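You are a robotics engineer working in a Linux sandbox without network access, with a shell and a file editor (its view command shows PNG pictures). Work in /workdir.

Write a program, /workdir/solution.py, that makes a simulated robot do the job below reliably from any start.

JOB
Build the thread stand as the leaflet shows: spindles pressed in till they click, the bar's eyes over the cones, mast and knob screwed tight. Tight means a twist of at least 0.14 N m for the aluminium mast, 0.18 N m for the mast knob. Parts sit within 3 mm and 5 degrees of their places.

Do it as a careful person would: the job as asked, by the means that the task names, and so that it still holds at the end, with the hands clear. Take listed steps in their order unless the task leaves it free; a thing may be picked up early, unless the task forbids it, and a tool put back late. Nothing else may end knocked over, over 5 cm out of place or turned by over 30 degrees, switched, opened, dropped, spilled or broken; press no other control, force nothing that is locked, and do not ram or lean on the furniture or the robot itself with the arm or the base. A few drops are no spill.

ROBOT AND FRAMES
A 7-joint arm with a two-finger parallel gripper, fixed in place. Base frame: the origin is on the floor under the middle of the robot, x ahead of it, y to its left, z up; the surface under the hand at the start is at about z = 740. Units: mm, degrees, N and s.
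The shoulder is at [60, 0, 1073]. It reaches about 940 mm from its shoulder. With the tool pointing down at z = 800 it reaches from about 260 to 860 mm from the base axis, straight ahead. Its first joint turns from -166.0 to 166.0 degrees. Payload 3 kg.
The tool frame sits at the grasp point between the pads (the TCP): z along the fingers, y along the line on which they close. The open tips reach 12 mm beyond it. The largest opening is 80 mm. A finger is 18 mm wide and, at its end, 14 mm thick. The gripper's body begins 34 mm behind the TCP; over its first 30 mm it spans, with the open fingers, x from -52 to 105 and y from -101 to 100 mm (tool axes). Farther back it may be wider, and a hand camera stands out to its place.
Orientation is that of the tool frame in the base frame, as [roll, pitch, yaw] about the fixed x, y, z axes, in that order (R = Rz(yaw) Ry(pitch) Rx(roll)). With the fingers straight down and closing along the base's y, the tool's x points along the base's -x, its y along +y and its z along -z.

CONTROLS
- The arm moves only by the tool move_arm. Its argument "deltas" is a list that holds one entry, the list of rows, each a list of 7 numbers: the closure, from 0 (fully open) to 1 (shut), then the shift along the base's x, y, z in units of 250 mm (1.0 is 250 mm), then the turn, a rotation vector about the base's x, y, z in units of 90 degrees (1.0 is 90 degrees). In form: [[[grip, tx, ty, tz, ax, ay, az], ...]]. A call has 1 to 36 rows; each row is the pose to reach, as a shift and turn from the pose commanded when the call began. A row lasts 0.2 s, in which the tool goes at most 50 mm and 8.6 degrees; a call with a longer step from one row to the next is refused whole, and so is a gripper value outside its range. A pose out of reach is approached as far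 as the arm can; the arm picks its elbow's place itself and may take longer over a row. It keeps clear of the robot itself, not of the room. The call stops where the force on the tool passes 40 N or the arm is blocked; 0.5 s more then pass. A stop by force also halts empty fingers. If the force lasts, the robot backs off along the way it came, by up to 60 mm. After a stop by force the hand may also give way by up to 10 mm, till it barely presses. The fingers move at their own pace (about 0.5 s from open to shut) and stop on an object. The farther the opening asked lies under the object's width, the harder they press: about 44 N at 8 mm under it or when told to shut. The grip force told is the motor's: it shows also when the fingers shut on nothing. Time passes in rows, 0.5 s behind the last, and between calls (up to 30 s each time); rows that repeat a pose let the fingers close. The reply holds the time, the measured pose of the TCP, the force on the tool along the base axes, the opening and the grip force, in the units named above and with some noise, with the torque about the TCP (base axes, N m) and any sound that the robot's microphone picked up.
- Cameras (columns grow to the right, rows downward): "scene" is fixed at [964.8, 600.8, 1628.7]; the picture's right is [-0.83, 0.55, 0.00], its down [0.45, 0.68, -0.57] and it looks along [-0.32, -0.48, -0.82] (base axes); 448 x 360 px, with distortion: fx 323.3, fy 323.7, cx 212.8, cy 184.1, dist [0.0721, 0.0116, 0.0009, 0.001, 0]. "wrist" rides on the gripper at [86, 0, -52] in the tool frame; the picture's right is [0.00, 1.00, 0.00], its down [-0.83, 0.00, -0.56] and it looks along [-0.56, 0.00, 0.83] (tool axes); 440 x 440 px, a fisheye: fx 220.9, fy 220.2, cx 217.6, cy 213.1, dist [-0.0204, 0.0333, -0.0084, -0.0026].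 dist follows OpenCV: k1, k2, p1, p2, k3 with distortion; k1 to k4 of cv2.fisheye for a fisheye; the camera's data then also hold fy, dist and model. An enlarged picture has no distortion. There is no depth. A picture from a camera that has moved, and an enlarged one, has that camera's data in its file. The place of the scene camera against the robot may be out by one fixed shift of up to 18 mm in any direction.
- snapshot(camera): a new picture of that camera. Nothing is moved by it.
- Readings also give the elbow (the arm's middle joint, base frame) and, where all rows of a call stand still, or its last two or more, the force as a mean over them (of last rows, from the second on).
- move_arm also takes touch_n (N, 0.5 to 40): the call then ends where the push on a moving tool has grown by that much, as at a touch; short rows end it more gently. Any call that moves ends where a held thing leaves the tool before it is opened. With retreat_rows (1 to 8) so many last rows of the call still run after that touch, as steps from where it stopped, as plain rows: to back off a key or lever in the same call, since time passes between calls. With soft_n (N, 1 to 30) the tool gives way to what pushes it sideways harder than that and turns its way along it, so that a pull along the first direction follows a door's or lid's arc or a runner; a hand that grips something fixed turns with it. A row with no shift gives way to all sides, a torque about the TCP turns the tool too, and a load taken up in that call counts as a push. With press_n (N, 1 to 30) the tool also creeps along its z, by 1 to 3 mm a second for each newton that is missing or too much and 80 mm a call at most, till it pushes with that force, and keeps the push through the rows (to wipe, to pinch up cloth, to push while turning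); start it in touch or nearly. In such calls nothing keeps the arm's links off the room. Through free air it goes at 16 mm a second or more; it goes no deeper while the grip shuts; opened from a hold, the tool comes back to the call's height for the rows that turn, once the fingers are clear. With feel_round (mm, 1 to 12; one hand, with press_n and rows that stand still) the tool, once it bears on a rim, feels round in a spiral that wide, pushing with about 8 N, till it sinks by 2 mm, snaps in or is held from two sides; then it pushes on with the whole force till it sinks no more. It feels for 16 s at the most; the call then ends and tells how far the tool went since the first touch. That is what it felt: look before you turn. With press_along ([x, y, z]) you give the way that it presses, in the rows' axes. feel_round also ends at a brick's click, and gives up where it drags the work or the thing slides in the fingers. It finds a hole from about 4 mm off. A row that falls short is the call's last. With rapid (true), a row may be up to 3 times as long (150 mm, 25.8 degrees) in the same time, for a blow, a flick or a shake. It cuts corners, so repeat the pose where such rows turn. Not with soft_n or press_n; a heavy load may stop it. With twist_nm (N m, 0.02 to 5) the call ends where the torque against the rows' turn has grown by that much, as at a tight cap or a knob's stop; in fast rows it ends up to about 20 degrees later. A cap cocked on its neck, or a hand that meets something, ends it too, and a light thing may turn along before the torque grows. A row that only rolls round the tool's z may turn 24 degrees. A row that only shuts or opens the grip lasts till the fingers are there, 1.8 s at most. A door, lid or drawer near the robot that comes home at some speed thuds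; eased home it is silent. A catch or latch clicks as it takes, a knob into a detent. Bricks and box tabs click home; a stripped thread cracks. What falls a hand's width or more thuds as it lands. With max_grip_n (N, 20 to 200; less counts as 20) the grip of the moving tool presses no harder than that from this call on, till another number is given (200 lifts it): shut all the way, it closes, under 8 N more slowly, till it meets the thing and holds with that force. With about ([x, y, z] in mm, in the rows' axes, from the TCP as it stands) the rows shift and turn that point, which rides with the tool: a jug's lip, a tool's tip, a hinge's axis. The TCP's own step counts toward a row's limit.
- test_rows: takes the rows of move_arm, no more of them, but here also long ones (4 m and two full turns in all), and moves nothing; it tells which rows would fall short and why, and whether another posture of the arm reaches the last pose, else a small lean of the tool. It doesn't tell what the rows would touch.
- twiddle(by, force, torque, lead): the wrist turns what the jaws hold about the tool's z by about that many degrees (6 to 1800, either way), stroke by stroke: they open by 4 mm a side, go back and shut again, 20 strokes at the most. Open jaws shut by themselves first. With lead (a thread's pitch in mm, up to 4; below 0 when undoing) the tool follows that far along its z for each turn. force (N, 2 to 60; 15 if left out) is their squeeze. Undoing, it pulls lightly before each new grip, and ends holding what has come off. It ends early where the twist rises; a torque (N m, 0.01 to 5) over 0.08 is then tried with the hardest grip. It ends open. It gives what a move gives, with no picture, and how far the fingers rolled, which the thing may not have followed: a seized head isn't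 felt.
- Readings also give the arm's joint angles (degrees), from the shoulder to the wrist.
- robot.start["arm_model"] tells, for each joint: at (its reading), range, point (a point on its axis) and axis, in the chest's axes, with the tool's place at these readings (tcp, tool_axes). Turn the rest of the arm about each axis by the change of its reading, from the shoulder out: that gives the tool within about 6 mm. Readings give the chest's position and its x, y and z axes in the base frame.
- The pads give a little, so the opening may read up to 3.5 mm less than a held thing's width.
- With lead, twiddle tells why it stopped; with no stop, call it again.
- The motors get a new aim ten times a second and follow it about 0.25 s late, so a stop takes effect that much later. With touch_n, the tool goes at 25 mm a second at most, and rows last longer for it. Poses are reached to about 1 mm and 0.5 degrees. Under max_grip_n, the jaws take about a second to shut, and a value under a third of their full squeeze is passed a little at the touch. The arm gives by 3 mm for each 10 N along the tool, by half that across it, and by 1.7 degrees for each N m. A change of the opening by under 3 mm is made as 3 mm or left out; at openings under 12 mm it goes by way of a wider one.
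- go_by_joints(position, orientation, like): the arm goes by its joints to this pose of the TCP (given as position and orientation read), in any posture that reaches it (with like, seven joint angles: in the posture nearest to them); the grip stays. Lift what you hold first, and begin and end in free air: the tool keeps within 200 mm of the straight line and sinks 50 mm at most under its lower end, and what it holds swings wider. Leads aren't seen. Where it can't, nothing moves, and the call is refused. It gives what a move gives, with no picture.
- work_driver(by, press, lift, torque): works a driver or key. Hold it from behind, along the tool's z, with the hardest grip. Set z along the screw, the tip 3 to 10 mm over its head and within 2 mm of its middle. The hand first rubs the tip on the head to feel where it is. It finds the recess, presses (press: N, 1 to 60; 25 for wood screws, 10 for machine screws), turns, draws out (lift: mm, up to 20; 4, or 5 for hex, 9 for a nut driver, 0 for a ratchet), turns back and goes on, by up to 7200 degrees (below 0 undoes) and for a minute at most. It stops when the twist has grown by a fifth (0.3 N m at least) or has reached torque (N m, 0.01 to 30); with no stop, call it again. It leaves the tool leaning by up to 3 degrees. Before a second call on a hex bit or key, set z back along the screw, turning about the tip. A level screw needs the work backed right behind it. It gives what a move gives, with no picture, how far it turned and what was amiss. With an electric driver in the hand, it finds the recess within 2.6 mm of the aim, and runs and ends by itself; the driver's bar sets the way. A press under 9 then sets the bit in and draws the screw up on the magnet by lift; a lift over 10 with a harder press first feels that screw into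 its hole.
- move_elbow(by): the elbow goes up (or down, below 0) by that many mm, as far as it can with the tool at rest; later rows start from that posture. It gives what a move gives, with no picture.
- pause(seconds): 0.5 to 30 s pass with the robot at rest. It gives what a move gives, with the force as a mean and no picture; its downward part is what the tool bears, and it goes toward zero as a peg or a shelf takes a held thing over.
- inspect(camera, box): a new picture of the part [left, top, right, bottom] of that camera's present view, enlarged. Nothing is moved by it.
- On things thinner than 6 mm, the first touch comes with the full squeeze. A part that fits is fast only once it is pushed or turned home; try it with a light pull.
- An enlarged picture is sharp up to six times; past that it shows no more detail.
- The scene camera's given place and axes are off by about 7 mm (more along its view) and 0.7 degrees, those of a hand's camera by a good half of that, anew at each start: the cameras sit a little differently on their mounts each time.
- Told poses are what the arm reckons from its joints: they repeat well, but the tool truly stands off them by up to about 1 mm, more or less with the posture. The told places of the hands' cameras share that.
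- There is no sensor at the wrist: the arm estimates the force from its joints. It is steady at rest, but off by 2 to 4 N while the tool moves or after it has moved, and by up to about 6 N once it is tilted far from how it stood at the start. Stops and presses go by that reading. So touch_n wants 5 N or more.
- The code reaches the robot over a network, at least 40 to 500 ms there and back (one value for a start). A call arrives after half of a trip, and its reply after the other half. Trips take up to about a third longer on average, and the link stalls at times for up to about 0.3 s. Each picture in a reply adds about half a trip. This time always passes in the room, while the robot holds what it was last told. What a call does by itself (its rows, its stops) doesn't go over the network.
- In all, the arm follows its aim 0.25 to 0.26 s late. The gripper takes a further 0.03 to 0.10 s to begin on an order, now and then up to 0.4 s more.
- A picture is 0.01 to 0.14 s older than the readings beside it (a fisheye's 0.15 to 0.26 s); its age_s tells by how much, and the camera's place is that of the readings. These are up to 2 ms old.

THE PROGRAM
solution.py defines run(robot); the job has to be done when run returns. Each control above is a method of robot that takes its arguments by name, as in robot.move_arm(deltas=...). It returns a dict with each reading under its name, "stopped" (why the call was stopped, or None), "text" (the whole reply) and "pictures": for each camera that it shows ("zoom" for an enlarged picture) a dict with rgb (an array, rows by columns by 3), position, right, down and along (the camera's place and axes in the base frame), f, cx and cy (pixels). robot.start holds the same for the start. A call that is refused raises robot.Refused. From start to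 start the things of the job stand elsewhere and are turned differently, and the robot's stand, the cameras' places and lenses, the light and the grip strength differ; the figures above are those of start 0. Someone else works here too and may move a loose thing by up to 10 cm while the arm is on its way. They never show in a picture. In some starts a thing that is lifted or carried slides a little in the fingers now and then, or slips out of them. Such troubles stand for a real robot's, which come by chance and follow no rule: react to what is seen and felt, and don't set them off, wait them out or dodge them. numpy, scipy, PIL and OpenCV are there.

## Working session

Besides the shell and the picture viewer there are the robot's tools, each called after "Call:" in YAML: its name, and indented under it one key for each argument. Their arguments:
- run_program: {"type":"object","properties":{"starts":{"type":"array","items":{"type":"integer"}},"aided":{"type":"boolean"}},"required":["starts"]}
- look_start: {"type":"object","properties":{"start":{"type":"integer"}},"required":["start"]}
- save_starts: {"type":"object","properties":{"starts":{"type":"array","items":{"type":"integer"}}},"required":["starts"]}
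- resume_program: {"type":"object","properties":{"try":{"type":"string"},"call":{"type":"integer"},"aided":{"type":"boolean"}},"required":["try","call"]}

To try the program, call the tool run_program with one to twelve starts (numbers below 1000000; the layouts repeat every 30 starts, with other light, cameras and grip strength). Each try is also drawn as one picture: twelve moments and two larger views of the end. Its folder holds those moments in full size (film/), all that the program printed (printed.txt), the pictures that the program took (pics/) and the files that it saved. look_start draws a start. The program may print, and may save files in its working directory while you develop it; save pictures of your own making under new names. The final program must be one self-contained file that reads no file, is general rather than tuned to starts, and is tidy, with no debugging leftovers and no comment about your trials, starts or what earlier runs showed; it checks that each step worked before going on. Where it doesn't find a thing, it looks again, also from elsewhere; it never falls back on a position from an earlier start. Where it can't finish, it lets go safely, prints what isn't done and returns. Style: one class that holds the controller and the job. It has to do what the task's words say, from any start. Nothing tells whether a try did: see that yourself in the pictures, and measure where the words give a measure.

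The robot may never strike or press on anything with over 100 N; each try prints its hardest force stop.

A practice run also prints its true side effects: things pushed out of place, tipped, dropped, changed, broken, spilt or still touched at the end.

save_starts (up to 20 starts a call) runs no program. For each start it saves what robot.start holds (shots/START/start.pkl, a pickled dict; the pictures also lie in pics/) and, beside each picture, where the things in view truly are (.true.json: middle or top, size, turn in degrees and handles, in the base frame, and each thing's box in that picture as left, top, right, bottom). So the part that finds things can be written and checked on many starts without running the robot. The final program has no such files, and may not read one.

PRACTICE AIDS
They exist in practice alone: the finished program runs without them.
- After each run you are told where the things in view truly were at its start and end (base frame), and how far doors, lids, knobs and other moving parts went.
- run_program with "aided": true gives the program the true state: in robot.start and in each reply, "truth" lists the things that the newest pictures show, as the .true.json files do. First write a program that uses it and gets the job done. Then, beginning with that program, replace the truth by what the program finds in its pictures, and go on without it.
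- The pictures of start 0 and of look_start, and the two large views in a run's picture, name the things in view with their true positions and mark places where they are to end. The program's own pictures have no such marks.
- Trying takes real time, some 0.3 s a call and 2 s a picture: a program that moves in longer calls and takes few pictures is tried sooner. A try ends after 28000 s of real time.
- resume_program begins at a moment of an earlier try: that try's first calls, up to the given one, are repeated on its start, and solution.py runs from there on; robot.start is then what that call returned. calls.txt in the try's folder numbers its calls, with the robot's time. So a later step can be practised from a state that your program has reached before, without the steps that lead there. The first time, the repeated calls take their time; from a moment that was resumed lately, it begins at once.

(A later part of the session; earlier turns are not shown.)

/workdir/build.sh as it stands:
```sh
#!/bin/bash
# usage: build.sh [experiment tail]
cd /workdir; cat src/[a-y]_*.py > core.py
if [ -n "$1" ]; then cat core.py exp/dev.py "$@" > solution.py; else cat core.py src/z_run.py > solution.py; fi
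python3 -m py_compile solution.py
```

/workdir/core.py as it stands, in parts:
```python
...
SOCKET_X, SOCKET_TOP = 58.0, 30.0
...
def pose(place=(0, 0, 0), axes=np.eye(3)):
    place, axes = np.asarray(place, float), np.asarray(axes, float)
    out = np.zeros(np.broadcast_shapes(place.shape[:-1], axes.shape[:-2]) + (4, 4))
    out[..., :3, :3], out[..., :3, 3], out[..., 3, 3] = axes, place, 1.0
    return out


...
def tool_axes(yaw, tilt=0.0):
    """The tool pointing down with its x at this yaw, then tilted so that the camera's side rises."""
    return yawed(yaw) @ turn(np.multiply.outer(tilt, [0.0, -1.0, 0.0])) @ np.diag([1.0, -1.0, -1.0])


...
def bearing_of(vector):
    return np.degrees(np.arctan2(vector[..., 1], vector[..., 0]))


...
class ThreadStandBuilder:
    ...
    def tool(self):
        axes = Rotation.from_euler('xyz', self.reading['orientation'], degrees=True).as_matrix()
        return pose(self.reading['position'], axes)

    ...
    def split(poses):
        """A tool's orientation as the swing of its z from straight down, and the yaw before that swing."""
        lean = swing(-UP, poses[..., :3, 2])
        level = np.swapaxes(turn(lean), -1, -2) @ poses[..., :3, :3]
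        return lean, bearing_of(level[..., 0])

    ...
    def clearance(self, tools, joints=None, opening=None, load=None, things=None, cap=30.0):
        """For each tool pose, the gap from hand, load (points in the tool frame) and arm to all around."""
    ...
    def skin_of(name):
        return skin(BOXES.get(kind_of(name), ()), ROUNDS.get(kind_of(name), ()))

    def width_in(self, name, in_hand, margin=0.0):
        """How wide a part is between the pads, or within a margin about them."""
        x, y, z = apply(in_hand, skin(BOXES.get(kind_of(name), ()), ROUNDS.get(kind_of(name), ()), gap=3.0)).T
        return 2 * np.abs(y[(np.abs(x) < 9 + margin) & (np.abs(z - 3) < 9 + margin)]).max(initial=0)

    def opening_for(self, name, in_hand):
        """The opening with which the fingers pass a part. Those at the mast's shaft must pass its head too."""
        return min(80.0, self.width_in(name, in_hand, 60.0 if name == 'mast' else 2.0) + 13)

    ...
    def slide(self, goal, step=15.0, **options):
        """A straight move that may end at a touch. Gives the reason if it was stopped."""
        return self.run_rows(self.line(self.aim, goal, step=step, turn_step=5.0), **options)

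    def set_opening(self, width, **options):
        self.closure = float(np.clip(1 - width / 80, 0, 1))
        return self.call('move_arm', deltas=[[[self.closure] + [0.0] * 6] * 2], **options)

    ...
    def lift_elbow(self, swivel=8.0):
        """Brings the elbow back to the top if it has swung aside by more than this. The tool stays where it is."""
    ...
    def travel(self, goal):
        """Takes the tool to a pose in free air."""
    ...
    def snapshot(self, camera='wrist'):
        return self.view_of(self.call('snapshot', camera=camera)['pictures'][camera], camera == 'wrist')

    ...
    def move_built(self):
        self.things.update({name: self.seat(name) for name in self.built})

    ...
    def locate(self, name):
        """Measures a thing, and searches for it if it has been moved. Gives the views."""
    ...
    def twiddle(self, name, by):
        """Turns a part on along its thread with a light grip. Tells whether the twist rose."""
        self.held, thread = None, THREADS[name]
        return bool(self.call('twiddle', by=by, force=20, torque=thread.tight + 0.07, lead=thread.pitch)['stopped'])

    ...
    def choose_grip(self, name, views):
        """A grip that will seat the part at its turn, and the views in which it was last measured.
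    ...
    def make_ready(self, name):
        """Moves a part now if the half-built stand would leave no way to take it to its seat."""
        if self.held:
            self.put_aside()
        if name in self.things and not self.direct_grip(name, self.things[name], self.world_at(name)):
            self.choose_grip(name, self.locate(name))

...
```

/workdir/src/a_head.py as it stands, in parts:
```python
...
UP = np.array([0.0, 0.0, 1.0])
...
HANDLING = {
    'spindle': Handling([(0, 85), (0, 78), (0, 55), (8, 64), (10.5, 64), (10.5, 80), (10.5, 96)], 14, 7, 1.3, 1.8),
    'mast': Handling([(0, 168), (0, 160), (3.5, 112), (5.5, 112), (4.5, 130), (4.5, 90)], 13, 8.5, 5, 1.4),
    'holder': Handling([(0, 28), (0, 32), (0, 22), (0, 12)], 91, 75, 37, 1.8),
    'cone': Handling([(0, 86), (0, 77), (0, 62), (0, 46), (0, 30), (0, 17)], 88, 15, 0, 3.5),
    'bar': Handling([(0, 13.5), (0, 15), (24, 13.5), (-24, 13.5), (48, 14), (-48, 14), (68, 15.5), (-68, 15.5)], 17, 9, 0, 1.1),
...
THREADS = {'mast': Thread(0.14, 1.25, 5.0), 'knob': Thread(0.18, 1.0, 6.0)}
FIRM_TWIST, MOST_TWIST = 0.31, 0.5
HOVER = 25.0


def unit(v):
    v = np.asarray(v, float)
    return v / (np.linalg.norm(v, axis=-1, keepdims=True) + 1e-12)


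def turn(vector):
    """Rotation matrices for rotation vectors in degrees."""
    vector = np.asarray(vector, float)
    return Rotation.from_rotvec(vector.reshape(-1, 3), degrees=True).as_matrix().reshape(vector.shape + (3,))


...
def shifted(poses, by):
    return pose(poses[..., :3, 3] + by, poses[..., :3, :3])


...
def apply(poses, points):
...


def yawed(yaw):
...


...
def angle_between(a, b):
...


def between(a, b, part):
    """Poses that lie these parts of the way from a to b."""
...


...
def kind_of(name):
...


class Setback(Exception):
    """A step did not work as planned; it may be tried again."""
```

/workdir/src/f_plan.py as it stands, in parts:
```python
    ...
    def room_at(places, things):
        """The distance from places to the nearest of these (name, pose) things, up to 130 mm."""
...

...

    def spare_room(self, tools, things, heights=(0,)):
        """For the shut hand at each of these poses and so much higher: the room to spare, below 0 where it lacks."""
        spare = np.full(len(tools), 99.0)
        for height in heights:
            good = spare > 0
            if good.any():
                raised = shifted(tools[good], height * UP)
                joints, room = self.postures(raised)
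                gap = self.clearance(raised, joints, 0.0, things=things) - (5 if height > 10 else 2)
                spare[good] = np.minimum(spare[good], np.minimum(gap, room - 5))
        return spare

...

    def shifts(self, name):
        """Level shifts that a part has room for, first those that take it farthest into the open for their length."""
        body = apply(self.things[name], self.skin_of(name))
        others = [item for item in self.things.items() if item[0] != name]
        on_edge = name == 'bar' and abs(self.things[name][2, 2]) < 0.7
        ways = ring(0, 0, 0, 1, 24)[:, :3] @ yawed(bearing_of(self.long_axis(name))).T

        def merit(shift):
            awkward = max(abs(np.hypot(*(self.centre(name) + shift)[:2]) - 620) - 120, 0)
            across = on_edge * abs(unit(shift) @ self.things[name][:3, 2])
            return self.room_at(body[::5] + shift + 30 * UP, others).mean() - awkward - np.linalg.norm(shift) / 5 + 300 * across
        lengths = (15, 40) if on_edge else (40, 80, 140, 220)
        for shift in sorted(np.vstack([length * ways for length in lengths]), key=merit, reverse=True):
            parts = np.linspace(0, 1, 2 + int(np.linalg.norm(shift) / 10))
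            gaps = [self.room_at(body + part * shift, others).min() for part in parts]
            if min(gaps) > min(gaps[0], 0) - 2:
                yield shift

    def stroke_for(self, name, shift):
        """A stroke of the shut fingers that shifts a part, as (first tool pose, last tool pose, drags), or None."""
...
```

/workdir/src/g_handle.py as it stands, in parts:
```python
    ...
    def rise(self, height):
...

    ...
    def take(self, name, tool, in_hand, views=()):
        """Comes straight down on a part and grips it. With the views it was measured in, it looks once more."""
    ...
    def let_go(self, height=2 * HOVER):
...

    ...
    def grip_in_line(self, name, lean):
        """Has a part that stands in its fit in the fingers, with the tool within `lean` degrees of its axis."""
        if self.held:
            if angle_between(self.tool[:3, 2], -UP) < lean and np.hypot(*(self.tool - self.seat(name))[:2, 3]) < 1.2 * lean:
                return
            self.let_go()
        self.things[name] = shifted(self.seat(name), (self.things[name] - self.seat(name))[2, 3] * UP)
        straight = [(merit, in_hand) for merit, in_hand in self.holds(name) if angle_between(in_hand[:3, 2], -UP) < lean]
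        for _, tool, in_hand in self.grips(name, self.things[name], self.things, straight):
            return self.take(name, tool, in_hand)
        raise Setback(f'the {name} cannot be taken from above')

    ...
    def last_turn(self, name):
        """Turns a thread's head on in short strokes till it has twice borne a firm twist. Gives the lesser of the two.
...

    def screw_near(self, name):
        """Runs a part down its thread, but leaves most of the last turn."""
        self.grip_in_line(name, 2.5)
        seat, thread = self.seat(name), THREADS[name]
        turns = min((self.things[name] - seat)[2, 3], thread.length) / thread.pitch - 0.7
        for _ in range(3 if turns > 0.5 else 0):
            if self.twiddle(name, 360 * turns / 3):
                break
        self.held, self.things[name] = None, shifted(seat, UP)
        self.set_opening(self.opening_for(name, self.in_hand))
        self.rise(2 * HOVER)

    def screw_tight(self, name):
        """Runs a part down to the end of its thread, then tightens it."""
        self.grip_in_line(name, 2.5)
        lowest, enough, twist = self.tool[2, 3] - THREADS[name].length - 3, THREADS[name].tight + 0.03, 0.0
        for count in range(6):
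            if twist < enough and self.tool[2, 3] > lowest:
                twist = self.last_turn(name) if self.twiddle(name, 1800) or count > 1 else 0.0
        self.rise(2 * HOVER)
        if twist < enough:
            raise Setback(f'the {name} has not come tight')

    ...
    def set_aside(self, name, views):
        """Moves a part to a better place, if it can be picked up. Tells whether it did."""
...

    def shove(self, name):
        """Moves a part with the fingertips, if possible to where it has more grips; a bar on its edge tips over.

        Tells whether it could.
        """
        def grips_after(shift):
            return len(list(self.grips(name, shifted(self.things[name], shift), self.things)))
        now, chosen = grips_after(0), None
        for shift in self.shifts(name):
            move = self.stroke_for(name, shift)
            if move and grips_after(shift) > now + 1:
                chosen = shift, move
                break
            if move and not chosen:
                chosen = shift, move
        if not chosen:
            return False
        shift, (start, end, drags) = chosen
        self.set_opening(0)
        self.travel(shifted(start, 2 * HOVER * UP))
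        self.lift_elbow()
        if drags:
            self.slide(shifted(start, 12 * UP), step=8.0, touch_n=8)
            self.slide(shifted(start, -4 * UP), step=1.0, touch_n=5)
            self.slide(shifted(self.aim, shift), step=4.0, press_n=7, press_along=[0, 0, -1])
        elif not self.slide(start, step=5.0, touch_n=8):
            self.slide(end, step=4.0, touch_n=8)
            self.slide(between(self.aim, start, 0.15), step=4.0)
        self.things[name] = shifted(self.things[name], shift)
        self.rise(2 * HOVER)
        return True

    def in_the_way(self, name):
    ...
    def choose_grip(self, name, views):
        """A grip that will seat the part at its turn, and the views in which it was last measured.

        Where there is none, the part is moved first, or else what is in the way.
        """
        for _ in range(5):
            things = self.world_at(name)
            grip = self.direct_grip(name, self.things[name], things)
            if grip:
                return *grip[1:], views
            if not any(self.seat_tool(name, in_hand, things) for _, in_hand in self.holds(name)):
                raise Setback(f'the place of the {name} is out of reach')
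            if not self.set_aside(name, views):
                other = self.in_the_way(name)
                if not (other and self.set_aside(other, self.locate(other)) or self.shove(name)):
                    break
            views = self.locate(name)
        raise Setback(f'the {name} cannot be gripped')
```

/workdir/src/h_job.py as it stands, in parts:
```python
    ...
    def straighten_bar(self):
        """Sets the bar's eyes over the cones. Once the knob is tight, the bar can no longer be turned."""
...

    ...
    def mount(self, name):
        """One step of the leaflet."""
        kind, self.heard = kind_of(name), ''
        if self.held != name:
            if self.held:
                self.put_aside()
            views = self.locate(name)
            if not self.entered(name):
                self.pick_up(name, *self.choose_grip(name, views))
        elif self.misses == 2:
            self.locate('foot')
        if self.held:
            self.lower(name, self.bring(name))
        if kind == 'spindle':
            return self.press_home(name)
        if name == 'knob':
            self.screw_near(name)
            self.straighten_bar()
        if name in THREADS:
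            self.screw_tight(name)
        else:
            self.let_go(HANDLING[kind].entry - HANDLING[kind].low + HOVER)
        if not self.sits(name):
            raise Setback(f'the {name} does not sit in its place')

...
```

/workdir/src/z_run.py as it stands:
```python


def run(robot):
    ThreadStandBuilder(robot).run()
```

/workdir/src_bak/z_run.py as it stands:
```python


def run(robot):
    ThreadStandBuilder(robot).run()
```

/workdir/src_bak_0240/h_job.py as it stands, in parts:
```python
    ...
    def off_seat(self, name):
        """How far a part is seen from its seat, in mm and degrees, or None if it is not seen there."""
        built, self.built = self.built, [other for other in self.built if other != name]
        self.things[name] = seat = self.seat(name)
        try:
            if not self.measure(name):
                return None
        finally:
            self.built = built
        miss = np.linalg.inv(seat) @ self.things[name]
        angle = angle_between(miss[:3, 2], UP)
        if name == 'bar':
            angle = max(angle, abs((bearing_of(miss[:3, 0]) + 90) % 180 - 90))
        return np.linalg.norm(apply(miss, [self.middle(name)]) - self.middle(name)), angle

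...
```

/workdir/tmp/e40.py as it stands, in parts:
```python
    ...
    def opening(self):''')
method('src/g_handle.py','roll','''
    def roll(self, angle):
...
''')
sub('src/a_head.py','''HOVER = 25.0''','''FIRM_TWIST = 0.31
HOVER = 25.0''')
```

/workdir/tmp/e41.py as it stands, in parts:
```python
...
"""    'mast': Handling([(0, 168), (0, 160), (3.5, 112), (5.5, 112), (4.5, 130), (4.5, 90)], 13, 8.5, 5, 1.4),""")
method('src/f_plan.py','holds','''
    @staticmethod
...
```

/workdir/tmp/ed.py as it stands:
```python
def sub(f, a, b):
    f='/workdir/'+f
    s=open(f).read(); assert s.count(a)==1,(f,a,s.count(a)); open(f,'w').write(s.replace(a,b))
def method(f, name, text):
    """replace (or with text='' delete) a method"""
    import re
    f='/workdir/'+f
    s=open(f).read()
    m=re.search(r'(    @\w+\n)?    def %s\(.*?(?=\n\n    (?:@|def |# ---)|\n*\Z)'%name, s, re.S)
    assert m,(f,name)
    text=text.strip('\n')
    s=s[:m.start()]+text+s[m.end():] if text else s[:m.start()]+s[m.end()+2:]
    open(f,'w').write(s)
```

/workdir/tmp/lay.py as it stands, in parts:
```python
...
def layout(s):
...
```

Call:
resume_program:
  try: "047_start29"
  call: 293
  aided: true

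```text
start 29: the program ran to its end; ended at 869 s after 2 calls; force stops 0; side effects: none; picture: runs/049_start29/film.png
truly, at the start (base frame, mm): oblong iron foot middle [474.0, -550.0, 757.0], turned 127.0 degrees; cone holder middle [190.0, -781.0, 764.0], turned 86.0 degrees; red thread cone middle [124.0, -667.0, 800.0], turned -52.0 degrees; cone holder middle [344.0, -669.0, 764.0], turned -15.0 degrees; blue thread cone middle [218.0, -657.0, 800.0], turned -148.0 degrees; thread guide bar middle [606.0, -358.0, 760.0], turned 51.0 degrees; wooden spindle middle [508.0, -335.0, 800.0], turned 51.0 degrees; wooden spindle middle [546.0, -289.0, 800.0], turned 51.0 degrees; aluminium mast middle [591.0, -233.0, 844.0], turned 51.0 degrees; mast knob middle [485.0, -291.0, 754.0], turned 100.0 degrees; thread stand leaflet middle [315.0, -264.0, 873.0], turned 46.0 degrees; mast board middle [587.0, -310.0, 754.0], turned 51.0 degrees
truly, at the end (base frame, mm): oblong iron foot middle [474.0, -550.0, 757.0], turned 126.0 degrees; cone holder middle [439.0, -503.0, 786.0], turned -133.0 degrees; red thread cone middle [508.0, -597.0, 825.0], turned -81.0 degrees; cone holder middle [508.0, -597.0, 786.0], turned -14.0 degrees; blue thread cone middle [438.0, -503.0, 825.0], turned -16.0 degrees; thread guide bar middle [473.0, -551.0, 941.0], turned 175.0 degrees; wooden spindle middle [508.0, -597.0, 809.0], turned 36.0 degrees; wooden spindle middle [439.0, -504.0, 809.0], turned 32.0 degrees; aluminium mast middle [474.0, -550.0, 858.0], turned 21.0 degrees; mast knob middle [474.0, -550.0, 953.0], turned -101.0 degrees; mast board middle [587.0, -310.0, 754.0], turned 51.0 degrees; cone board middle [236.0, -680.0, 744.0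], turned 37.0 degrees; thread stand leaflet middle [314.0, -263.0, 873.0], turned 46.0 degrees
[473.5, -551.5, 961.2] [180.0, -0.1, 146.1] [-52.0, 30.7, -1.4, 91.4, 0.7, 58.0, -19.7]
clock: 869.1
position: [472.6, -551.1, 958.5]
orientation: [-179.9, -0.3, -176.9]
force: [-0.9, -1.7, 0.2]
mean force: [-0.96, -1.76, 0.21]
wrist_torque: [0.24, -0.1, 0.0]
gripper_width: 45.9
finger_force: 0.0
joint angles: [-47.9, 30.9, -6.2, 91.7, 3.5, 57.7, -58.2]
elbow: [209.0, -179.0, 1302.0]
chest position: [-0.1, 0.0, 1073.1]
chest axes: [[1.0, 0.0, 0.0], [0.0, 1.0, 0.0], [0.0, 0.0, 1.0]]
fingers rolled: 903.0
strokes: 8
stopped: the twist at the wrist rose to the torque asked for {'bar': (941.0, 175.0), 'mast': (858.0, 21.0), 'knob': (953.0, -101.0)}
```

```bash
cd /workdir; cat > solution.py <<'E'
def yaws(robot):
    return {t['name'].split()[-1]: (t['centre'][2], t['yaw']) for t in robot.snapshot(camera='scene')['truth'] if t['name'] in ('aluminium mast', 'mast knob', 'thread guide bar')}
def run(robot):
    c = 1 - 43 / 80
    robot.move_arm(deltas=[[[c, 0, 0, 0, 0, 0, 0]] * 2])
    r = robot.move_arm(deltas=[[[c, 0, 0, 3 / 250, 0, 0, 0]] * 3]); print(r['position'])
    r = robot.twiddle(by=1800, force=20, torque=0.25, lead=1.0)
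    print(r['position'], r['text'].splitlines()[-3:], yaws(robot))
E
```

```text
(no output)
```

Call:
resume_program:
  try: "047_start29"
  call: 293
  aided: true

```text
start 29: the program ran to its end; ended at 873 s after 4 calls; force stops 0; side effects: none; picture: runs/050_start29/film.png
truly, at the start (base frame, mm): oblong iron foot middle [474.0, -550.0, 757.0], turned 127.0 degrees; cone holder middle [190.0, -781.0, 764.0], turned 86.0 degrees; red thread cone middle [124.0, -667.0, 800.0], turned -52.0 degrees; cone holder middle [344.0, -669.0, 764.0], turned -15.0 degrees; blue thread cone middle [218.0, -657.0, 800.0], turned -148.0 degrees; thread guide bar middle [606.0, -358.0, 760.0], turned 51.0 degrees; wooden spindle middle [508.0, -335.0, 800.0], turned 51.0 degrees; wooden spindle middle [546.0, -289.0, 800.0], turned 51.0 degrees; aluminium mast middle [591.0, -233.0, 844.0], turned 51.0 degrees; mast knob middle [485.0, -291.0, 754.0], turned 100.0 degrees; thread stand leaflet middle [315.0, -264.0, 873.0], turned 46.0 degrees; mast board middle [587.0, -310.0, 754.0], turned 51.0 degrees
truly, at the end (base frame, mm): oblong iron foot middle [474.0, -550.0, 757.0], turned 127.0 degrees; cone holder middle [439.0, -503.0, 786.0], turned -133.0 degrees; red thread cone middle [508.0, -597.0, 825.0], turned -81.0 degrees; cone holder middle [508.0, -597.0, 786.0], turned -14.0 degrees; blue thread cone middle [438.0, -503.0, 825.0], turned -16.0 degrees; thread guide bar middle [474.0, -551.0, 941.0], turned 125.0 degrees; wooden spindle middle [508.0, -597.0, 809.0], turned 36.0 degrees; wooden spindle middle [439.0, -504.0, 809.0], turned 32.0 degrees; aluminium mast middle [474.0, -550.0, 858.0], turned 22.0 degrees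; mast knob middle [474.0, -550.0, 953.0], turned -101.0 degrees; mast board middle [587.0, -310.0, 754.0], turned 51.0 degrees; cone board middle [236.0, -680.0, 744.0], turned 37.0 degrees; thread stand leaflet middle [314.0, -263.0, 873.0], turned 46.0 degrees
[472.9, -551.4, 963.7]
[473.3, -551.2, 961.8] ['fingers rolled: 904.0', 'strokes: 8', 'stopped: the twist at the wrist rose to the torque asked for'] {'bar': (941.0, 125.0), 'mast': (858.0, 22.0), 'knob': (953.0, -101.0)}
```

```bash
cd /workdir
cd tmp; python3 - <<'E'
from ed import sub, method
G='src/g_handle.py'
sub(G,'''        if self.held:
            if angle_between(self.tool[:3, 2], -UP) < lean and np.hypot(*(self.tool - self.seat(name))[:2, 3]) < 1.2 * lean:
                return
            self.let_go()
        self.things[name] = shifted(self.seat(name), (self.things[name] - self.seat(name))[2, 3] * UP)
''','''        seat = self.seat(name)
        height = (self.things[name] - seat)[2, 3]
        if self.held:
            if angle_between(self.tool[:3, 2], -UP) < lean and np.hypot(*(self.tool - seat)[:2, 3]) < 1.2 * lean:
                return
            self.let_go()
            height = max(height, HANDLING[kind_of(name)].low)
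        self.things[name] = shifted(seat, height * UP)
''')
method(G,'screw_near','''
    def screw_near(self, name):
        """Runs a part down its thread, but leaves most of the last turn. One that is still held has just been put on."""
        seat, thread = self.seat(name), THREADS[name]
        height = thread.length if self.held else min((self.things[name] - seat)[2, 3], thread.length)
        turns = height / thread.pitch - 0.7
        if turns > 0.5:
            self.grip_in_line(name, 2.5)
            for _ in range(3):
                if self.twiddle(name, 360 * turns / 3):
                    break
            self.set_opening(self.opening_for(name, self.in_hand))
            self.rise(2 * HOVER)
''')
method(G,'screw_tight','''
    def screw_tight(self, name, runs):
        """Takes a part to the end of its thread in at most so many runs, then tightens it."""
        self.grip_in_line(name, 2.5)
        enough, twist = THREADS[name].tight + 0.03, 0.0
        for left in reversed(range(runs)):
            if twist < enough and (self.twiddle(name, 800) or not left):
                twist = self.last_turn(name)
        self.rise(2 * HOVER)
        if twist < enough:
            raise Setback(f'the {name} has not come tight')
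''')
sub('src/h_job.py','''            self.straighten_bar()
        if name in THREADS:
            self.screw_tight(name)
''','''            self.things[name] = shifted(self.seat(name), TIPS_OFF_BAR * UP)
            self.straighten_bar()
            self.screw_tight(name, runs=1)
        elif name == 'mast':
            self.screw_tight(name, runs=3)
''')
sub('src/a_head.py','''FIRM_TWIST, MOST_TWIST = 0.31, 0.5
''','''FIRM_TWIST, MOST_TWIST = 0.31, 0.5
# For its last turns the knob is taken as if it stood this high, or the fingertips would sweep the loose bar round.
TIPS_OFF_BAR = 3.5
''')
sub(G,'''        shift, (start, end, drags) = chosen
        self.set_opening(0)
        self.travel(shifted(start, 2 * HOVER * UP))
        self.lift_elbow()
        if drags:
            self.slide(shifted(start, 12 * UP), step=8.0, touch_n=8)
            self.slide(shifted(start, -4 * UP), step=1.0, touch_n=5)
            self.slide(shifted(self.aim, shift), step=4.0, press_n=7, press_along=[0, 0, -1])
        elif not self.slide(start, step=5.0, touch_n=8):
            self.slide(end, step=4.0, touch_n=8)
            self.slide(between(self.aim, start, 0.15), step=4.0)
        self.things[name] = shifted(self.things[name], shift)
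        self.rise(2 * HOVER)
        return True
''','''XXX''')
sub(G,'''                chosen = shift, move
                break
            if move and not chosen:
                chosen = shift, move
        if not chosen:
            return False
XXX''','''                chosen = shift, *move
                break
            if move and not chosen:
                chosen = shift, *move
        if chosen:
            self.make_stroke(name, *chosen)
        return bool(chosen)

    def fetch_foot(self, name):
        """Pushes the foot a little toward the robot if a part's seat is too far out. Tells whether it did."""
        outward = (self.seat(name)[:3, 3] - self.joint_points[0]) * (1, 1, 0)
        length = min(np.linalg.norm(outward) - EASY_REACH, 42)
        for aside in (0, 15, -15, 30, -30) if length > 10 else ():
            shift = -length * yawed(aside) @ unit(outward)
            move = self.has_way('foot', shift) and self.stroke_for('foot', shift)
            if move:
                self.make_stroke('foot', shift, *move)
                self.move_built()
                self.locate('foot')
                return True
        return False
''')
sub(G,'''    def shove(self, name):
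''','''    def make_stroke(self, name, shift, start, end, drags):
        self.set_opening(0)
        self.travel(shifted(start, 2 * HOVER * UP))
        self.lift_elbow()
        if drags:
            self.slide(shifted(start, 12 * UP), step=8.0, touch_n=8)
            self.slide(shifted(start, -4 * UP), step=1.0, touch_n=5)
            self.slide(shifted(self.aim, shift), step=4.0, press_n=7, press_along=[0, 0, -1])
        elif not self.slide(start, step=5.0, touch_n=8):
            self.slide(end, step=4.0, touch_n=32 if name == 'foot' else 8)
            self.slide(between(self.aim, start, 0.15), step=4.0)
        self.things[name] = shifted(self.things[name], shift)
        self.rise(2 * HOVER)

    def shove(self, name):
''')
sub(G,'''                raise Setback(f'the place of the {name} is out of reach')
            if not self.set_aside(name, views):
''','''                if not self.fetch_foot(name):
                    raise Setback(f'the place of the {name} is out of reach')
            elif not self.set_aside(name, views):
''')
F='src/f_plan.py'
sub(F,'''        for shift in sorted(np.vstack([length * ways for length in lengths]), key=merit, reverse=True):
            parts = np.linspace(0, 1, 2 + int(np.linalg.norm(shift) / 10))
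            gaps = [self.room_at(body + part * shift, others).min() for part in parts]
            if min(gaps) > min(gaps[0], 0) - 2:
                yield shift
''','''        ranked = sorted(np.vstack([length * ways for length in lengths]), key=merit, reverse=True)
        return (shift for shift in ranked if self.has_way(name, shift))
''')
sub(F,'''    def shifts(self, name):
''','''    def has_way(self, name, shift):
        """Whether a thing can slide by this shift without running into another."""
        body = apply(self.things[name], self.skin_of(name))
        moving = (name, *self.built) if name == 'foot' else (name,)
        others = [item for item in self.things.items() if item[0] not in moving]
        parts = np.linspace(0, 1, 2 + int(np.linalg.norm(shift) / 10))
        gaps = [self.room_at(body + part * shift, others).min() for part in parts]
        return min(gaps) > min(gaps[0], 0) - 2

    def shifts(self, name):
''')
sub('src/a_head.py','''HOVER = 25.0
''','''HOVER = 25.0
# How far from the shoulder a seat is served with room to spare.
EASY_REACH = 785.0
''')
E
cd ..; ./build.sh; cat tmp/lay.py
```

```text
from off import *
import json
def layout(s):
    D=pickle.load(open(f'/workdir/shots/{s}/start.pkl','rb'))
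    tr=[]
    for f in glob.glob(f'/workdir/shots/{s}/pics/*.true.json'):
        j=json.load(open(f)); tr+= j if isinstance(j,list) else j.get('things',j)
    r=R(); r.start=D; b=ThreadStandBuilder(r); b.floor=TABLE; b.calibrated=True
    T=truths(tr); b.things={n:tpose(n,t) for n,t in T.items()}
    return b
if __name__=='__main__':
  for s in range(20):
    b=layout(s); f=b.things.get('foot'); L=b.things.get('leaflet')
    if f is None: print(s,'no foot',list(b.things)); continue
    sh=b.joint_points[0]
    print(s, sh, 'foot',f[:2,3], round(bearing_of(f[:3,0])), 'r',round(np.hypot(*(f[:2,3]-sh[:2]))), [round(np.hypot(*(b.seat(n)[:2,3]-sh[:2]))) for n in ('red cone','blue cone')], 'leaf', None if L is None else (round(np.hypot(*(L[:2,3]-sh[:2]))), round(np.linalg.norm(L[:2,3]-f[:2,3]))), len(b.things))
#S=loadlog('023_start16'); b=S[0]
#d=np.array([b.forward(e['joints'][None])[0][0,:3,3]-e['tool'][:3,3] for e in S[1]]); print(d.mean(0),d.std(0),np.abs(d).max(0))
```

Call:
save_starts:
  starts: [20,21,22,23,24,25,26,27,28,29]

```text
shots/20: start.pkl, pics/000_scene.true.json, pics/000_wrist.true.json
shots/21: start.pkl, pics/000_scene.true.json, pics/000_wrist.true.json
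shots/22: start.pkl, pics/000_scene.true.json, pics/000_wrist.true.json
shots/23: start.pkl, pics/000_scene.true.json, pics/000_wrist.true.json
shots/24: start.pkl, pics/000_scene.true.json, pics/000_wrist.true.json
shots/25: start.pkl, pics/000_scene.true.json, pics/000_wrist.true.json
shots/26: start.pkl, pics/000_scene.true.json, pics/000_wrist.true.json
shots/27: start.pkl, pics/000_scene.true.json, pics/000_wrist.true.json
shots/28: start.pkl, pics/000_scene.true.json, pics/000_wrist.true.json
shots/29: start.pkl, pics/000_scene.true.json, pics/000_wrist.true.json
```

```bash
cd /workdir/tmp; sed -i 's/for s in range(20):/for s in range(30):/' lay.py; python3 lay.py | cut -c1-120; cat > far.py <<'E'
import os; os.environ['OMP_NUM_THREADS']='1'; os.environ['OPENBLAS_NUM_THREADS']='1'
from cov import *
class F2(Fake):
    def make_stroke(self,name,shift,start,end,drags):
        self.ops.append(f"{name} by {np.linalg.norm(shift):.0f} tilt {angle_between(start[:3,2],-UP):.0f}"); super().make_stroke(name,shift,start,end,drags)
def one(a):
    s,r,off=a
    b=layout(s); b.__class__=F2; b.ops=[]; b.overviews=[]; b.aim=b.tool
    if 'rack' not in b.things and 'mast' in b.things: b.things['rack']=b.things['mast']@pose(-np.array(ON_RACK['mast'],float))
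    if r:
        sh=b.joint_points[0]*(1,1,0); u=unit((b.things['foot'][:3,3]-sh)*(1,1,0))
        b.things['foot']=pose(sh+r*u+TABLE*UP,yawed(bearing_of(u)+off))
    out=[]; t0=time.process_time()
    for name in SEATS:
        if name not in b.things: out.append(name+' ?'); continue
        try: b.make_ready(name)
        except Setback as e: out.append('READY:'+str(e))
    for name in SEATS:
        if name not in b.things: continue
        try:
            tool,ih,_=b.choose_grip(name,[])
            out.append(f"{name[:1]}{kind_of(name)[:1]}:{angle_between(ih[:3,2],-UP):.0f}")
        except Setback as e: out.append('FAIL:'+str(e))
        b.built.append(name); b.move_built()
    print(a,f'{time.process_time()-t0:.0f}s',' '.join(out),b.ops,flush=True)
if __name__=='__main__':
    from multiprocessing import Pool
    with Pool(2) as P: list(P.imap(one,eval(sys.argv[1])))
E
timeout 560 python3 far.py "[(s,0,0) for s in range(20,30)]+[(26,r,o) for r in (750,765,780) for o in (0,30,180,130)]"
```

```text
0 [  59.9   -0.1 1072.9] foot [787. 142.] 111 r 741 [753, 733] leaf (470, 271) 11
1 [  59.9     0.12 1072.9 ] foot [600. 522.] -22 r 751 [729, 776] leaf (474, 280) 12
2 [  60.1    -0.18 1073.  ] foot [548. 490.] -134 r 692 [750, 634] leaf (535, 168) 11
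3 [  60.1     0.12 1073.  ] foot [579. 517.] 28 r 732 [677, 788] leaf (587, 146) 11
4 [  60.     -0.08 1073.2 ] foot [638. 537.] 146 r 789 [804, 778] leaf (530, 259) 11
5 [  59.9     0.02 1073.  ] foot [567. 484.] 167 r 701 [734, 671] leaf (533, 170) 11
6 [  59.9    -0.08 1073.  ] foot [509. 565.] 57 r 722 [664, 780] leaf (582, 167) 11
7 [  59.7     0.12 1073.1 ] foot [542. 426.] -125 r 643 [700, 587] leaf (487, 159) 12
8 [  59.9    0.1 1073. ] foot [696. -60.] -1 r 639 [581, 697] leaf (445, 196) 12
9 [  60.1    0.  1073. ] foot [645.  47.] -57 r 587 [562, 616] leaf (444, 144) 11
10 [  59.9    0.  1073.1] foot [709. -14.] 15 r 649 [594, 705] leaf (414, 258) 11
11 [  60.2    0.  1072.8] foot [493. 446.] 180 r 621 [663, 583] leaf (499, 123) 11
12 [  60.1    0.2 1073. ] foot [447. 493.] 93 r 627 [584, 671] leaf (526, 178) 12
13 [  59.9   -0.1 1072.8] foot [570. 446.] 34 r 678 [620, 735] leaf (548, 133) 11
14 [  59.9     0.02 1073.1 ] foot [569. 550.] 169 r 749 [782, 721] leaf (483, 271) 11
15 [  60.1    0.1 1072.8] foot [491. 533.] 134 r 685 [681, 695] leaf (478, 208) 13
16 [  59.9    -0.08 1073.  ] foot [526. 582.] 63 r 746 [689, 803] leaf (541, 220) 11
17 [  60.1     0.09 1072.9 ] foot [636. 145.] 96 r 594 [588, 605] leaf None 11
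18 [  60.    -0.1 1072.9] foot [544. 396.] -12 r 625 [591, 663] leaf (496, 161) 11
19 [  59.9    0.  1073.1] foot [520. 453.] 177 r 646 [686, 608] leaf (480, 168) 11
20 [  59.9   -0.2 1073. ] foot [629. -59.] -59 r 572 [539, 609] leaf (433, 140) 12
21 [  60.     0.  1072.8] foot [427. 565.] 32 r 674 [622, 727] leaf (489, 186) 12
22 [  60.     0.1 1073. ] foot [534. 441.] -133 r 647 [705, 590] leaf (498, 151) 11
23 [  60.     0.  1072.9] foot [522. 575.] 84 r 738 [690, 787] leaf (502, 264) 11
24 [  59.8    0.  1073. ] foot [541. 441.] 57 r 653 [597, 709] leaf (517, 208) 11
25 [  60.1   -0.1 1073.1] foot [449. 602.] -49 r 717 [735, 703] leaf None 10
26 [  60.2    0.1 1073.1] foot [619. 514.] 25 r 759 [704, 815] leaf (544, 215) 11
27 [  59.8     0.02 1073.  ] foot [577. 401.] -56 r 654 [661, 653] leaf None 11
28 [  59.8    0.1 1072.9] foot [561. 431.] 85 r 661 [621, 704] leaf (511, 158) 12
29 [  59.9    0.  1073.1] foot [ 474. -550.] 127 r 688 [746, 630] leaf (464, 237) 12
(21, 0, 0) 2s fs:0 ss:0 mm:0 fh:0 sh:0 rc:0 bc:0 bb:0 kk:0 []
(20, 0, 0) 3s fs:0 ss:0 mm:0 fh:0 sh:0 rc:0 bc:0 bb:0 kk:0 []
(22, 0, 0) 2s fs:0 ss:0 mm:0 fh:0 sh:0 rc:0 bc:0 bb:0 kk:0 []
(24, 0, 0) 2s fs:0 ss:0 mm:0 fh:0 sh:0 rc:0 bc:0 bb:0 kk:0 []
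(23, 0, 0) 4s fs:0 ss:0 mm:0 fh:0 sh:0 rc:0 bc:0 bb:8 kk:0 []
(25, 0, 0) 2s fs:0 ss:0 mm:0 fh:0 sh:0 rc:0 bc:0 bb:6 kk:0 []
(27, 0, 0) 2s fs:0 ss:0 mm:0 fh:0 sh:0 rc:0 bc:0 bb:0 kk:0 []
(28, 0, 0) 4s fs:0 ss:0 mm:0 fh:6 sh:0 rc:0 bc:0 bb:0 kk:6 []
(29, 0, 0) 3s fs:0 ss:0 mm:0 fh:0 sh:0 rc:0 bc:0 bb:0 kk:0 []
(26, 0, 0) 26s fs:0 ss:0 mm:0 fh:48 sh:12 rc:0 bc:0 bb:0 kk:0 ['pick red cone', 'foot by 30 tilt 45']
(26, 750, 0) 34s READY:the place of the second holder is out of reach fs:0 ss:6 mm:0 fh:48 FAIL:the place of the second holder is out of reach rc:0 bc:6 bb:0 kk:0 ['pick red cone']
(26, 750, 30) 26s fs:0 ss:0 mm:0 fh:48 sh:24 rc:0 bc:6 bb:0 kk:0 ['pick red cone']
(26, 750, 180) 20s READY:the place of the first holder is out of reach fs:6 ss:0 mm:0 FAIL:the place of the first holder is out of reach sh:24 rc:6 bc:0 bb:0 kk:0 []
(26, 750, 130) 19s fs:0 ss:0 mm:0 fh:48 sh:24 rc:0 bc:0 bb:0 kk:0 ['pick red cone']
(26, 765, 30) 28s fs:0 ss:6 mm:0 fh:48 sh:48 rc:0 bc:6 bb:0 kk:0 ['pick red cone']
(26, 765, 0) 43s READY:the place of the second holder is out of reach READY:the place of the blue cone is out of reach fs:0 ss:12 mm:0 fh:48 FAIL:the place of the second holder is out of reach rc:0 FAIL:the place of the blue cone is out of reach bb:0 kk:0 ['pick red cone']
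(26, 765, 180) 29s READY:the place of the first holder is out of reach READY:the place of the red cone is out of reach fs:12 ss:0 mm:0 FAIL:the place of the first holder is out of reach sh:24 FAIL:the place of the red cone is out of reach bc:0 bb:0 kk:0 []
(26, 765, 130) 22s fs:0 ss:0 mm:0 fh:48 sh:24 rc:6 bc:0 bb:0 kk:0 ['pick red cone']
(26, 780, 0) 42s READY:the place of the second holder is out of reach READY:the place of the blue cone is out of reach fs:0 ss:12 mm:0 fh:48 FAIL:the place of the second holder is out of reach rc:0 FAIL:the place of the blue cone is out of reach bb:0 kk:0 ['pick red cone']
(26, 780, 30) 44s READY:the place of the second holder is out of reach READY:the place of the blue cone is out of reach fs:0 ss:12 mm:0 fh:48 FAIL:the place of the second holder is out of reach rc:0 FAIL:the place of the blue cone is out of reach bb:0 kk:0 ['pick red cone']
(26, 780, 130) 25s fs:6 ss:0 mm:0 fh:48 sh:24 rc:6 bc:0 bb:0 kk:0 ['pick red cone']
(26, 780, 180) 30s READY:the place of the first holder is out of reach READY:the place of the red cone is out of reach fs:12 ss:0 mm:0 FAIL:the place of the first holder is out of reach sh:24 FAIL:the place of the red cone is out of reach bc:0 bb:0 kk:0 []
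```

```bash
cd /workdir/tmp; python3 - <<'E'
from ed import sub, method
G='src/g_handle.py'; F='src/f_plan.py'
method(G,'make_stroke','')
sub(G,'''                chosen = shift, *move
                break
            if move and not chosen:
                chosen = shift, *move
        if chosen:
            self.make_stroke(name, *chosen)
        return bool(chosen)
''','''                chosen = shift, move
                break
            if move and not chosen:
                chosen = shift, move
        if not chosen:
            return False
        shift, (start, end, drags) = chosen
        self.set_opening(0)
        self.travel(shifted(start, 2 * HOVER * UP))
        self.lift_elbow()
        if drags:
            self.slide(shifted(start, 12 * UP), step=8.0, touch_n=8)
            self.slide(shifted(start, -4 * UP), step=1.0, touch_n=5)
            self.slide(shifted(self.aim, shift), step=4.0, press_n=7, press_along=[0, 0, -1])
        elif not self.slide(start, step=5.0, touch_n=8):
            self.slide(end, step=4.0, touch_n=8)
            self.slide(between(self.aim, start, 0.15), step=4.0)
        self.things[name] = shifted(self.things[name], shift)
        self.rise(2 * HOVER)
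        return True
''')
method(G,'fetch_foot','''
    def fetch_foot(self, name):
        """Draws the foot a little nearer by its near socket if a part's seat is too far out. Tells whether it did."""
        foot, others = self.things['foot'], {other: where for other, where in self.things.items() if other != 'foot'}
        outward = (self.seat(name)[:3, 3] - self.joint_points[0]) * (1, 1, 0)
        length = min(np.linalg.norm(outward) - EASY_REACH, 46)
        socket = -np.copysign(SOCKET_X, foot[:3, 0] @ outward), 0, SOCKET_TOP + 2
        tools = foot @ pose(socket, tool_axes(np.arange(0, 360, 15.0)))
        for aside in (0, 15, -15, 30, -30) if length > 10 else ():
            shift = -length * yawed(aside) @ unit(outward)
            spare = np.minimum(*(self.spare_room(ends, others, (0, 15, 2 * HOVER), 40.0)
                                 for ends in (tools, shifted(tools, shift))))
            if spare.max() > 0 and self.has_way('foot', shift):
                self.take('foot', tools[spare.argmax()], np.linalg.inv(tools[spare.argmax()]) @ foot)
                self.slide(shifted(self.aim, shift), step=3.0, touch_n=32)
                self.let_go()
                self.locate('foot')
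                return True
        return False
''')
sub(F,'''    def spare_room(self, tools, things, heights=(0,)):
        """For the shut hand at each''','''    def spare_room(self, tools, things, heights, opening=0.0):
        """For the hand at each''')
sub(F,"self.clearance(raised, joints, 0.0, things=things)","self.clearance(raised, joints, opening, things=things)")
sub(F,'''        moving = (name, *self.built) if name == 'foot' else (name,)
        others = [item for item in self.things.items() if item[0] not in moving]
''','''        others = [item for item in self.things.items() if item[0] != name]
''')
s=open('far.py').read()
a=s.index("    def make_stroke"); b=s.index("def one")
s=s[:a]+'''    def take(self,name,tool,in_hand,views=()): self.held,self.in_hand,self.aim=name,in_hand,tool; self.ops.append(f'take {name} w{self.width_in(name,in_hand):.0f} o{self.opening_for(name,in_hand):.0f}')
    def slide(self,goal,*a,**k):
        if self.held=='foot': self.ops.append(f'{np.linalg.norm((goal-self.aim)[:3,3]):.0f}'); self.things['foot']=goal@self.in_hand
'''+s[b:]
open('far.py','w').write(s)
E
cd ..; ./build.sh; cd tmp; timeout 570 python3 far.py "[(26,0,0)]+[(26,r,o) for r in (750,770,790) for o in (0,30,180,130)]+[(4,790,o) for o in (0,45,200)]+[(16,770,0),(3,770,0),(6,770,180)]"
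```

```text
(26, 0, 0) 26s fs:0 ss:0 mm:0 fh:48 sh:12 rc:0 bc:0 bb:0 kk:0 ['pick red cone', 'take foot w26 o39', '30']
(26, 750, 0) 29s fs:0 ss:0 mm:0 fh:48 sh:0 rc:0 bc:0 bb:0 kk:0 ['pick red cone', 'take foot w26 o39', '23', 'pick second holder']
(26, 750, 30) 26s fs:0 ss:0 mm:0 fh:48 sh:24 rc:0 bc:6 bb:0 kk:0 ['pick red cone']
(26, 750, 180) 24s fs:0 ss:0 mm:0 fh:0 sh:24 rc:0 bc:0 bb:0 kk:0 ['take foot w26 o39', '23', 'pick red cone', 'pick first holder']
(26, 750, 130) 18s fs:0 ss:0 mm:0 fh:48 sh:24 rc:0 bc:0 bb:0 kk:0 ['pick red cone']
(26, 770, 0) 30s fs:0 ss:0 mm:0 fh:48 sh:0 rc:0 bc:0 bb:0 kk:0 ['pick red cone', 'take foot w26 o39', '43', 'pick second holder']
(26, 770, 30) 28s fs:0 ss:12 mm:0 fh:48 sh:48 rc:0 bc:6 bb:0 kk:0 ['pick red cone']
(26, 770, 180) 23s fs:0 ss:0 mm:0 fh:0 sh:24 rc:0 bc:0 bb:0 kk:0 ['take foot w26 o39', '43', 'pick red cone', 'pick first holder']
(26, 770, 130) 24s fs:6 ss:0 mm:0 fh:48 sh:24 rc:6 bc:0 bb:0 kk:0 ['pick red cone']
(26, 790, 0) 36s fs:0 ss:0 mm:0 fh:48 sh:0 rc:0 bc:6 bb:0 kk:0 ['pick red cone', 'take foot w26 o39', '46', 'pick second holder']
(26, 790, 30) 25s fs:0 ss:0 mm:0 fh:48 sh:24 rc:0 bc:0 bb:0 kk:0 ['pick red cone', 'take foot w26 o39', '46']
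(26, 790, 130) 27s fs:12 ss:0 mm:0 fh:48 sh:24 rc:36 bc:0 bb:0 kk:0 ['pick red cone']
(26, 790, 180) 32s fs:0 ss:0 mm:0 fh:0 sh:24 rc:6 bc:0 bb:0 kk:0 ['take foot w26 o39', '46', 'pick red cone', 'pick first holder']
(4, 790, 45) 18s fs:0 ss:12 mm:0 fh:6 sh:36 rc:0 bc:60 bb:0 kk:0 []
(4, 790, 0) 26s fs:0 ss:0 mm:0 fh:6 sh:0 rc:0 bc:6 bb:0 kk:0 ['take foot w26 o39', '46', 'pick second holder']
(16, 770, 0) 14s fs:0 ss:0 mm:0 fh:0 sh:0 rc:0 bc:0 bb:8 kk:0 ['take foot w26 o39', '43']
(4, 790, 200) 25s fs:0 ss:0 mm:0 fh:48 sh:6 rc:0 bc:0 bb:0 kk:0 ['take foot w26 o39', '46']
(6, 770, 180) 18s fs:0 ss:0 mm:6 fh:0 sh:0 rc:0 bc:0 bb:14 kk:0 ['take foot w26 o39', '43']
(3, 770, 0) 30s fs:0 ss:0 mm:0 fh:0 sh:0 rc:0 bc:6 bb:8 kk:0 ['take foot w26 o39', '43', 'pick blue cone']
```

```bash
cd /workdir; ./build.sh exp/job.py
```

```text
(no output)
```

Call:
run_program:
  starts: [26,29]
  aided: true

```text
start 26: the program ran to its end; ended at 1250 s after 427 calls; force stops 0; side effects: none; picture: runs/052_start26/film.png
truly, at the start (base frame, mm): oblong iron foot middle [619.0, 514.0, 757.0], turned 25.0 degrees; cone holder middle [886.0, 222.0, 764.0], turned -12.0 degrees; red thread cone middle [753.0, 198.0, 800.0], turned 70.0 degrees; cone holder middle [810.0, 346.0, 764.0], turned 122.0 degrees; blue thread cone middle [609.0, 308.0, 762.0], turned 106.0 degrees; thread guide bar middle [482.0, 633.0, 760.0], turned 105.0 degrees; wooden spindle middle [407.0, 566.0, 800.0], turned 105.0 degrees; wooden spindle middle [391.0, 624.0, 800.0], turned 105.0 degrees; aluminium mast middle [373.0, 694.0, 844.0], turned 105.0 degrees; mast knob middle [338.0, 639.0, 753.0], turned 128.0 degrees; thread stand leaflet middle [404.0, 289.0,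 873.0], turned 141.0 degrees
truly, at the end (base frame, mm): oblong iron foot middle [599.0, 499.0, 757.0], turned 28.0 degrees; cone holder middle [547.0, 471.0, 786.0], turned 31.0 degrees; red thread cone middle [700.0, 174.0, 792.0], turned 69.0 degrees; cone holder middle [777.0, 483.0, 759.0], turned -89.0 degrees; blue thread cone middle [676.0, 49.0, 792.0], turned -119.0 degrees; thread guide bar middle [482.0, 633.0, 760.0], turned 105.0 degrees; wooden spindle middle [547.0, 471.0, 809.0], turned 88.0 degrees; wooden spindle middle [650.0, 526.0, 809.0], turned 69.0 degrees; aluminium mast middle [599.0, 499.0, 858.0], turned 83.0 degrees; mast knob middle [338.0, 639.0, 753.0], turned 128.0 degrees; thread stand leaflet middle [404.0, 289.0, 873.0], turned 141.0 degrees; mast board middle [432.0, 646.0, 754.0], turned 105.0 degrees
stop on wayw 11: the held thing left th | the second holder cannot be gripped. | Not done: second holder, red cone, blue cone, bar, knob.

start 29: the program ran to its end; ended at 883 s after 309 calls; force stops 0; side effects: none; picture: runs/052_start29/film.png
truly, at the start (base frame, mm): oblong iron foot middle [474.0, -550.0, 757.0], turned 127.0 degrees; cone holder middle [190.0, -781.0, 764.0], turned 86.0 degrees; red thread cone middle [124.0, -667.0, 800.0], turned -52.0 degrees; cone holder middle [344.0, -669.0, 764.0], turned -15.0 degrees; blue thread cone middle [218.0, -657.0, 800.0], turned -148.0 degrees; thread guide bar middle [606.0, -358.0, 760.0], turned 51.0 degrees; wooden spindle middle [508.0, -335.0, 800.0], turned 51.0 degrees; wooden spindle middle [546.0, -289.0, 800.0], turned 51.0 degrees; aluminium mast middle [591.0, -233.0, 844.0], turned 51.0 degrees; mast knob middle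 [485.0, -291.0, 754.0], turned 100.0 degrees; thread stand leaflet middle [315.0, -264.0, 873.0], turned 46.0 degrees; mast board middle [587.0, -310.0, 754.0], turned 51.0 degrees
truly, at the end (base frame, mm): oblong iron foot middle [474.0, -550.0, 757.0], turned 126.0 degrees; cone holder middle [440.0, -503.0, 786.0], turned -102.0 degrees; red thread cone middle [508.0, -598.0, 825.0], turned -85.0 degrees; cone holder middle [508.0, -597.0, 786.0], turned -13.0 degrees; blue thread cone middle [440.0, -503.0, 825.0], turned -1.0 degrees; thread guide bar middle [473.0, -550.0, 941.0], turned 127.0 degrees; wooden spindle middle [508.0, -597.0, 809.0], turned 37.0 degrees; aluminium mast middle [474.0, -550.0, 858.0], turned 21.0 degrees; mast knob middle [474.0, -550.0, 953.0], turned 21.0 degrees; thread stand leaflet middle [315.0, -264.0, 873.0], turned 46.0 degrees; mast board middle [587.0, -310.0, 754.0], turned 51.0 degrees; cone board middle [236.0, -680.0, 744.0], turned 37.0 degrees
The thread stand is built.
```

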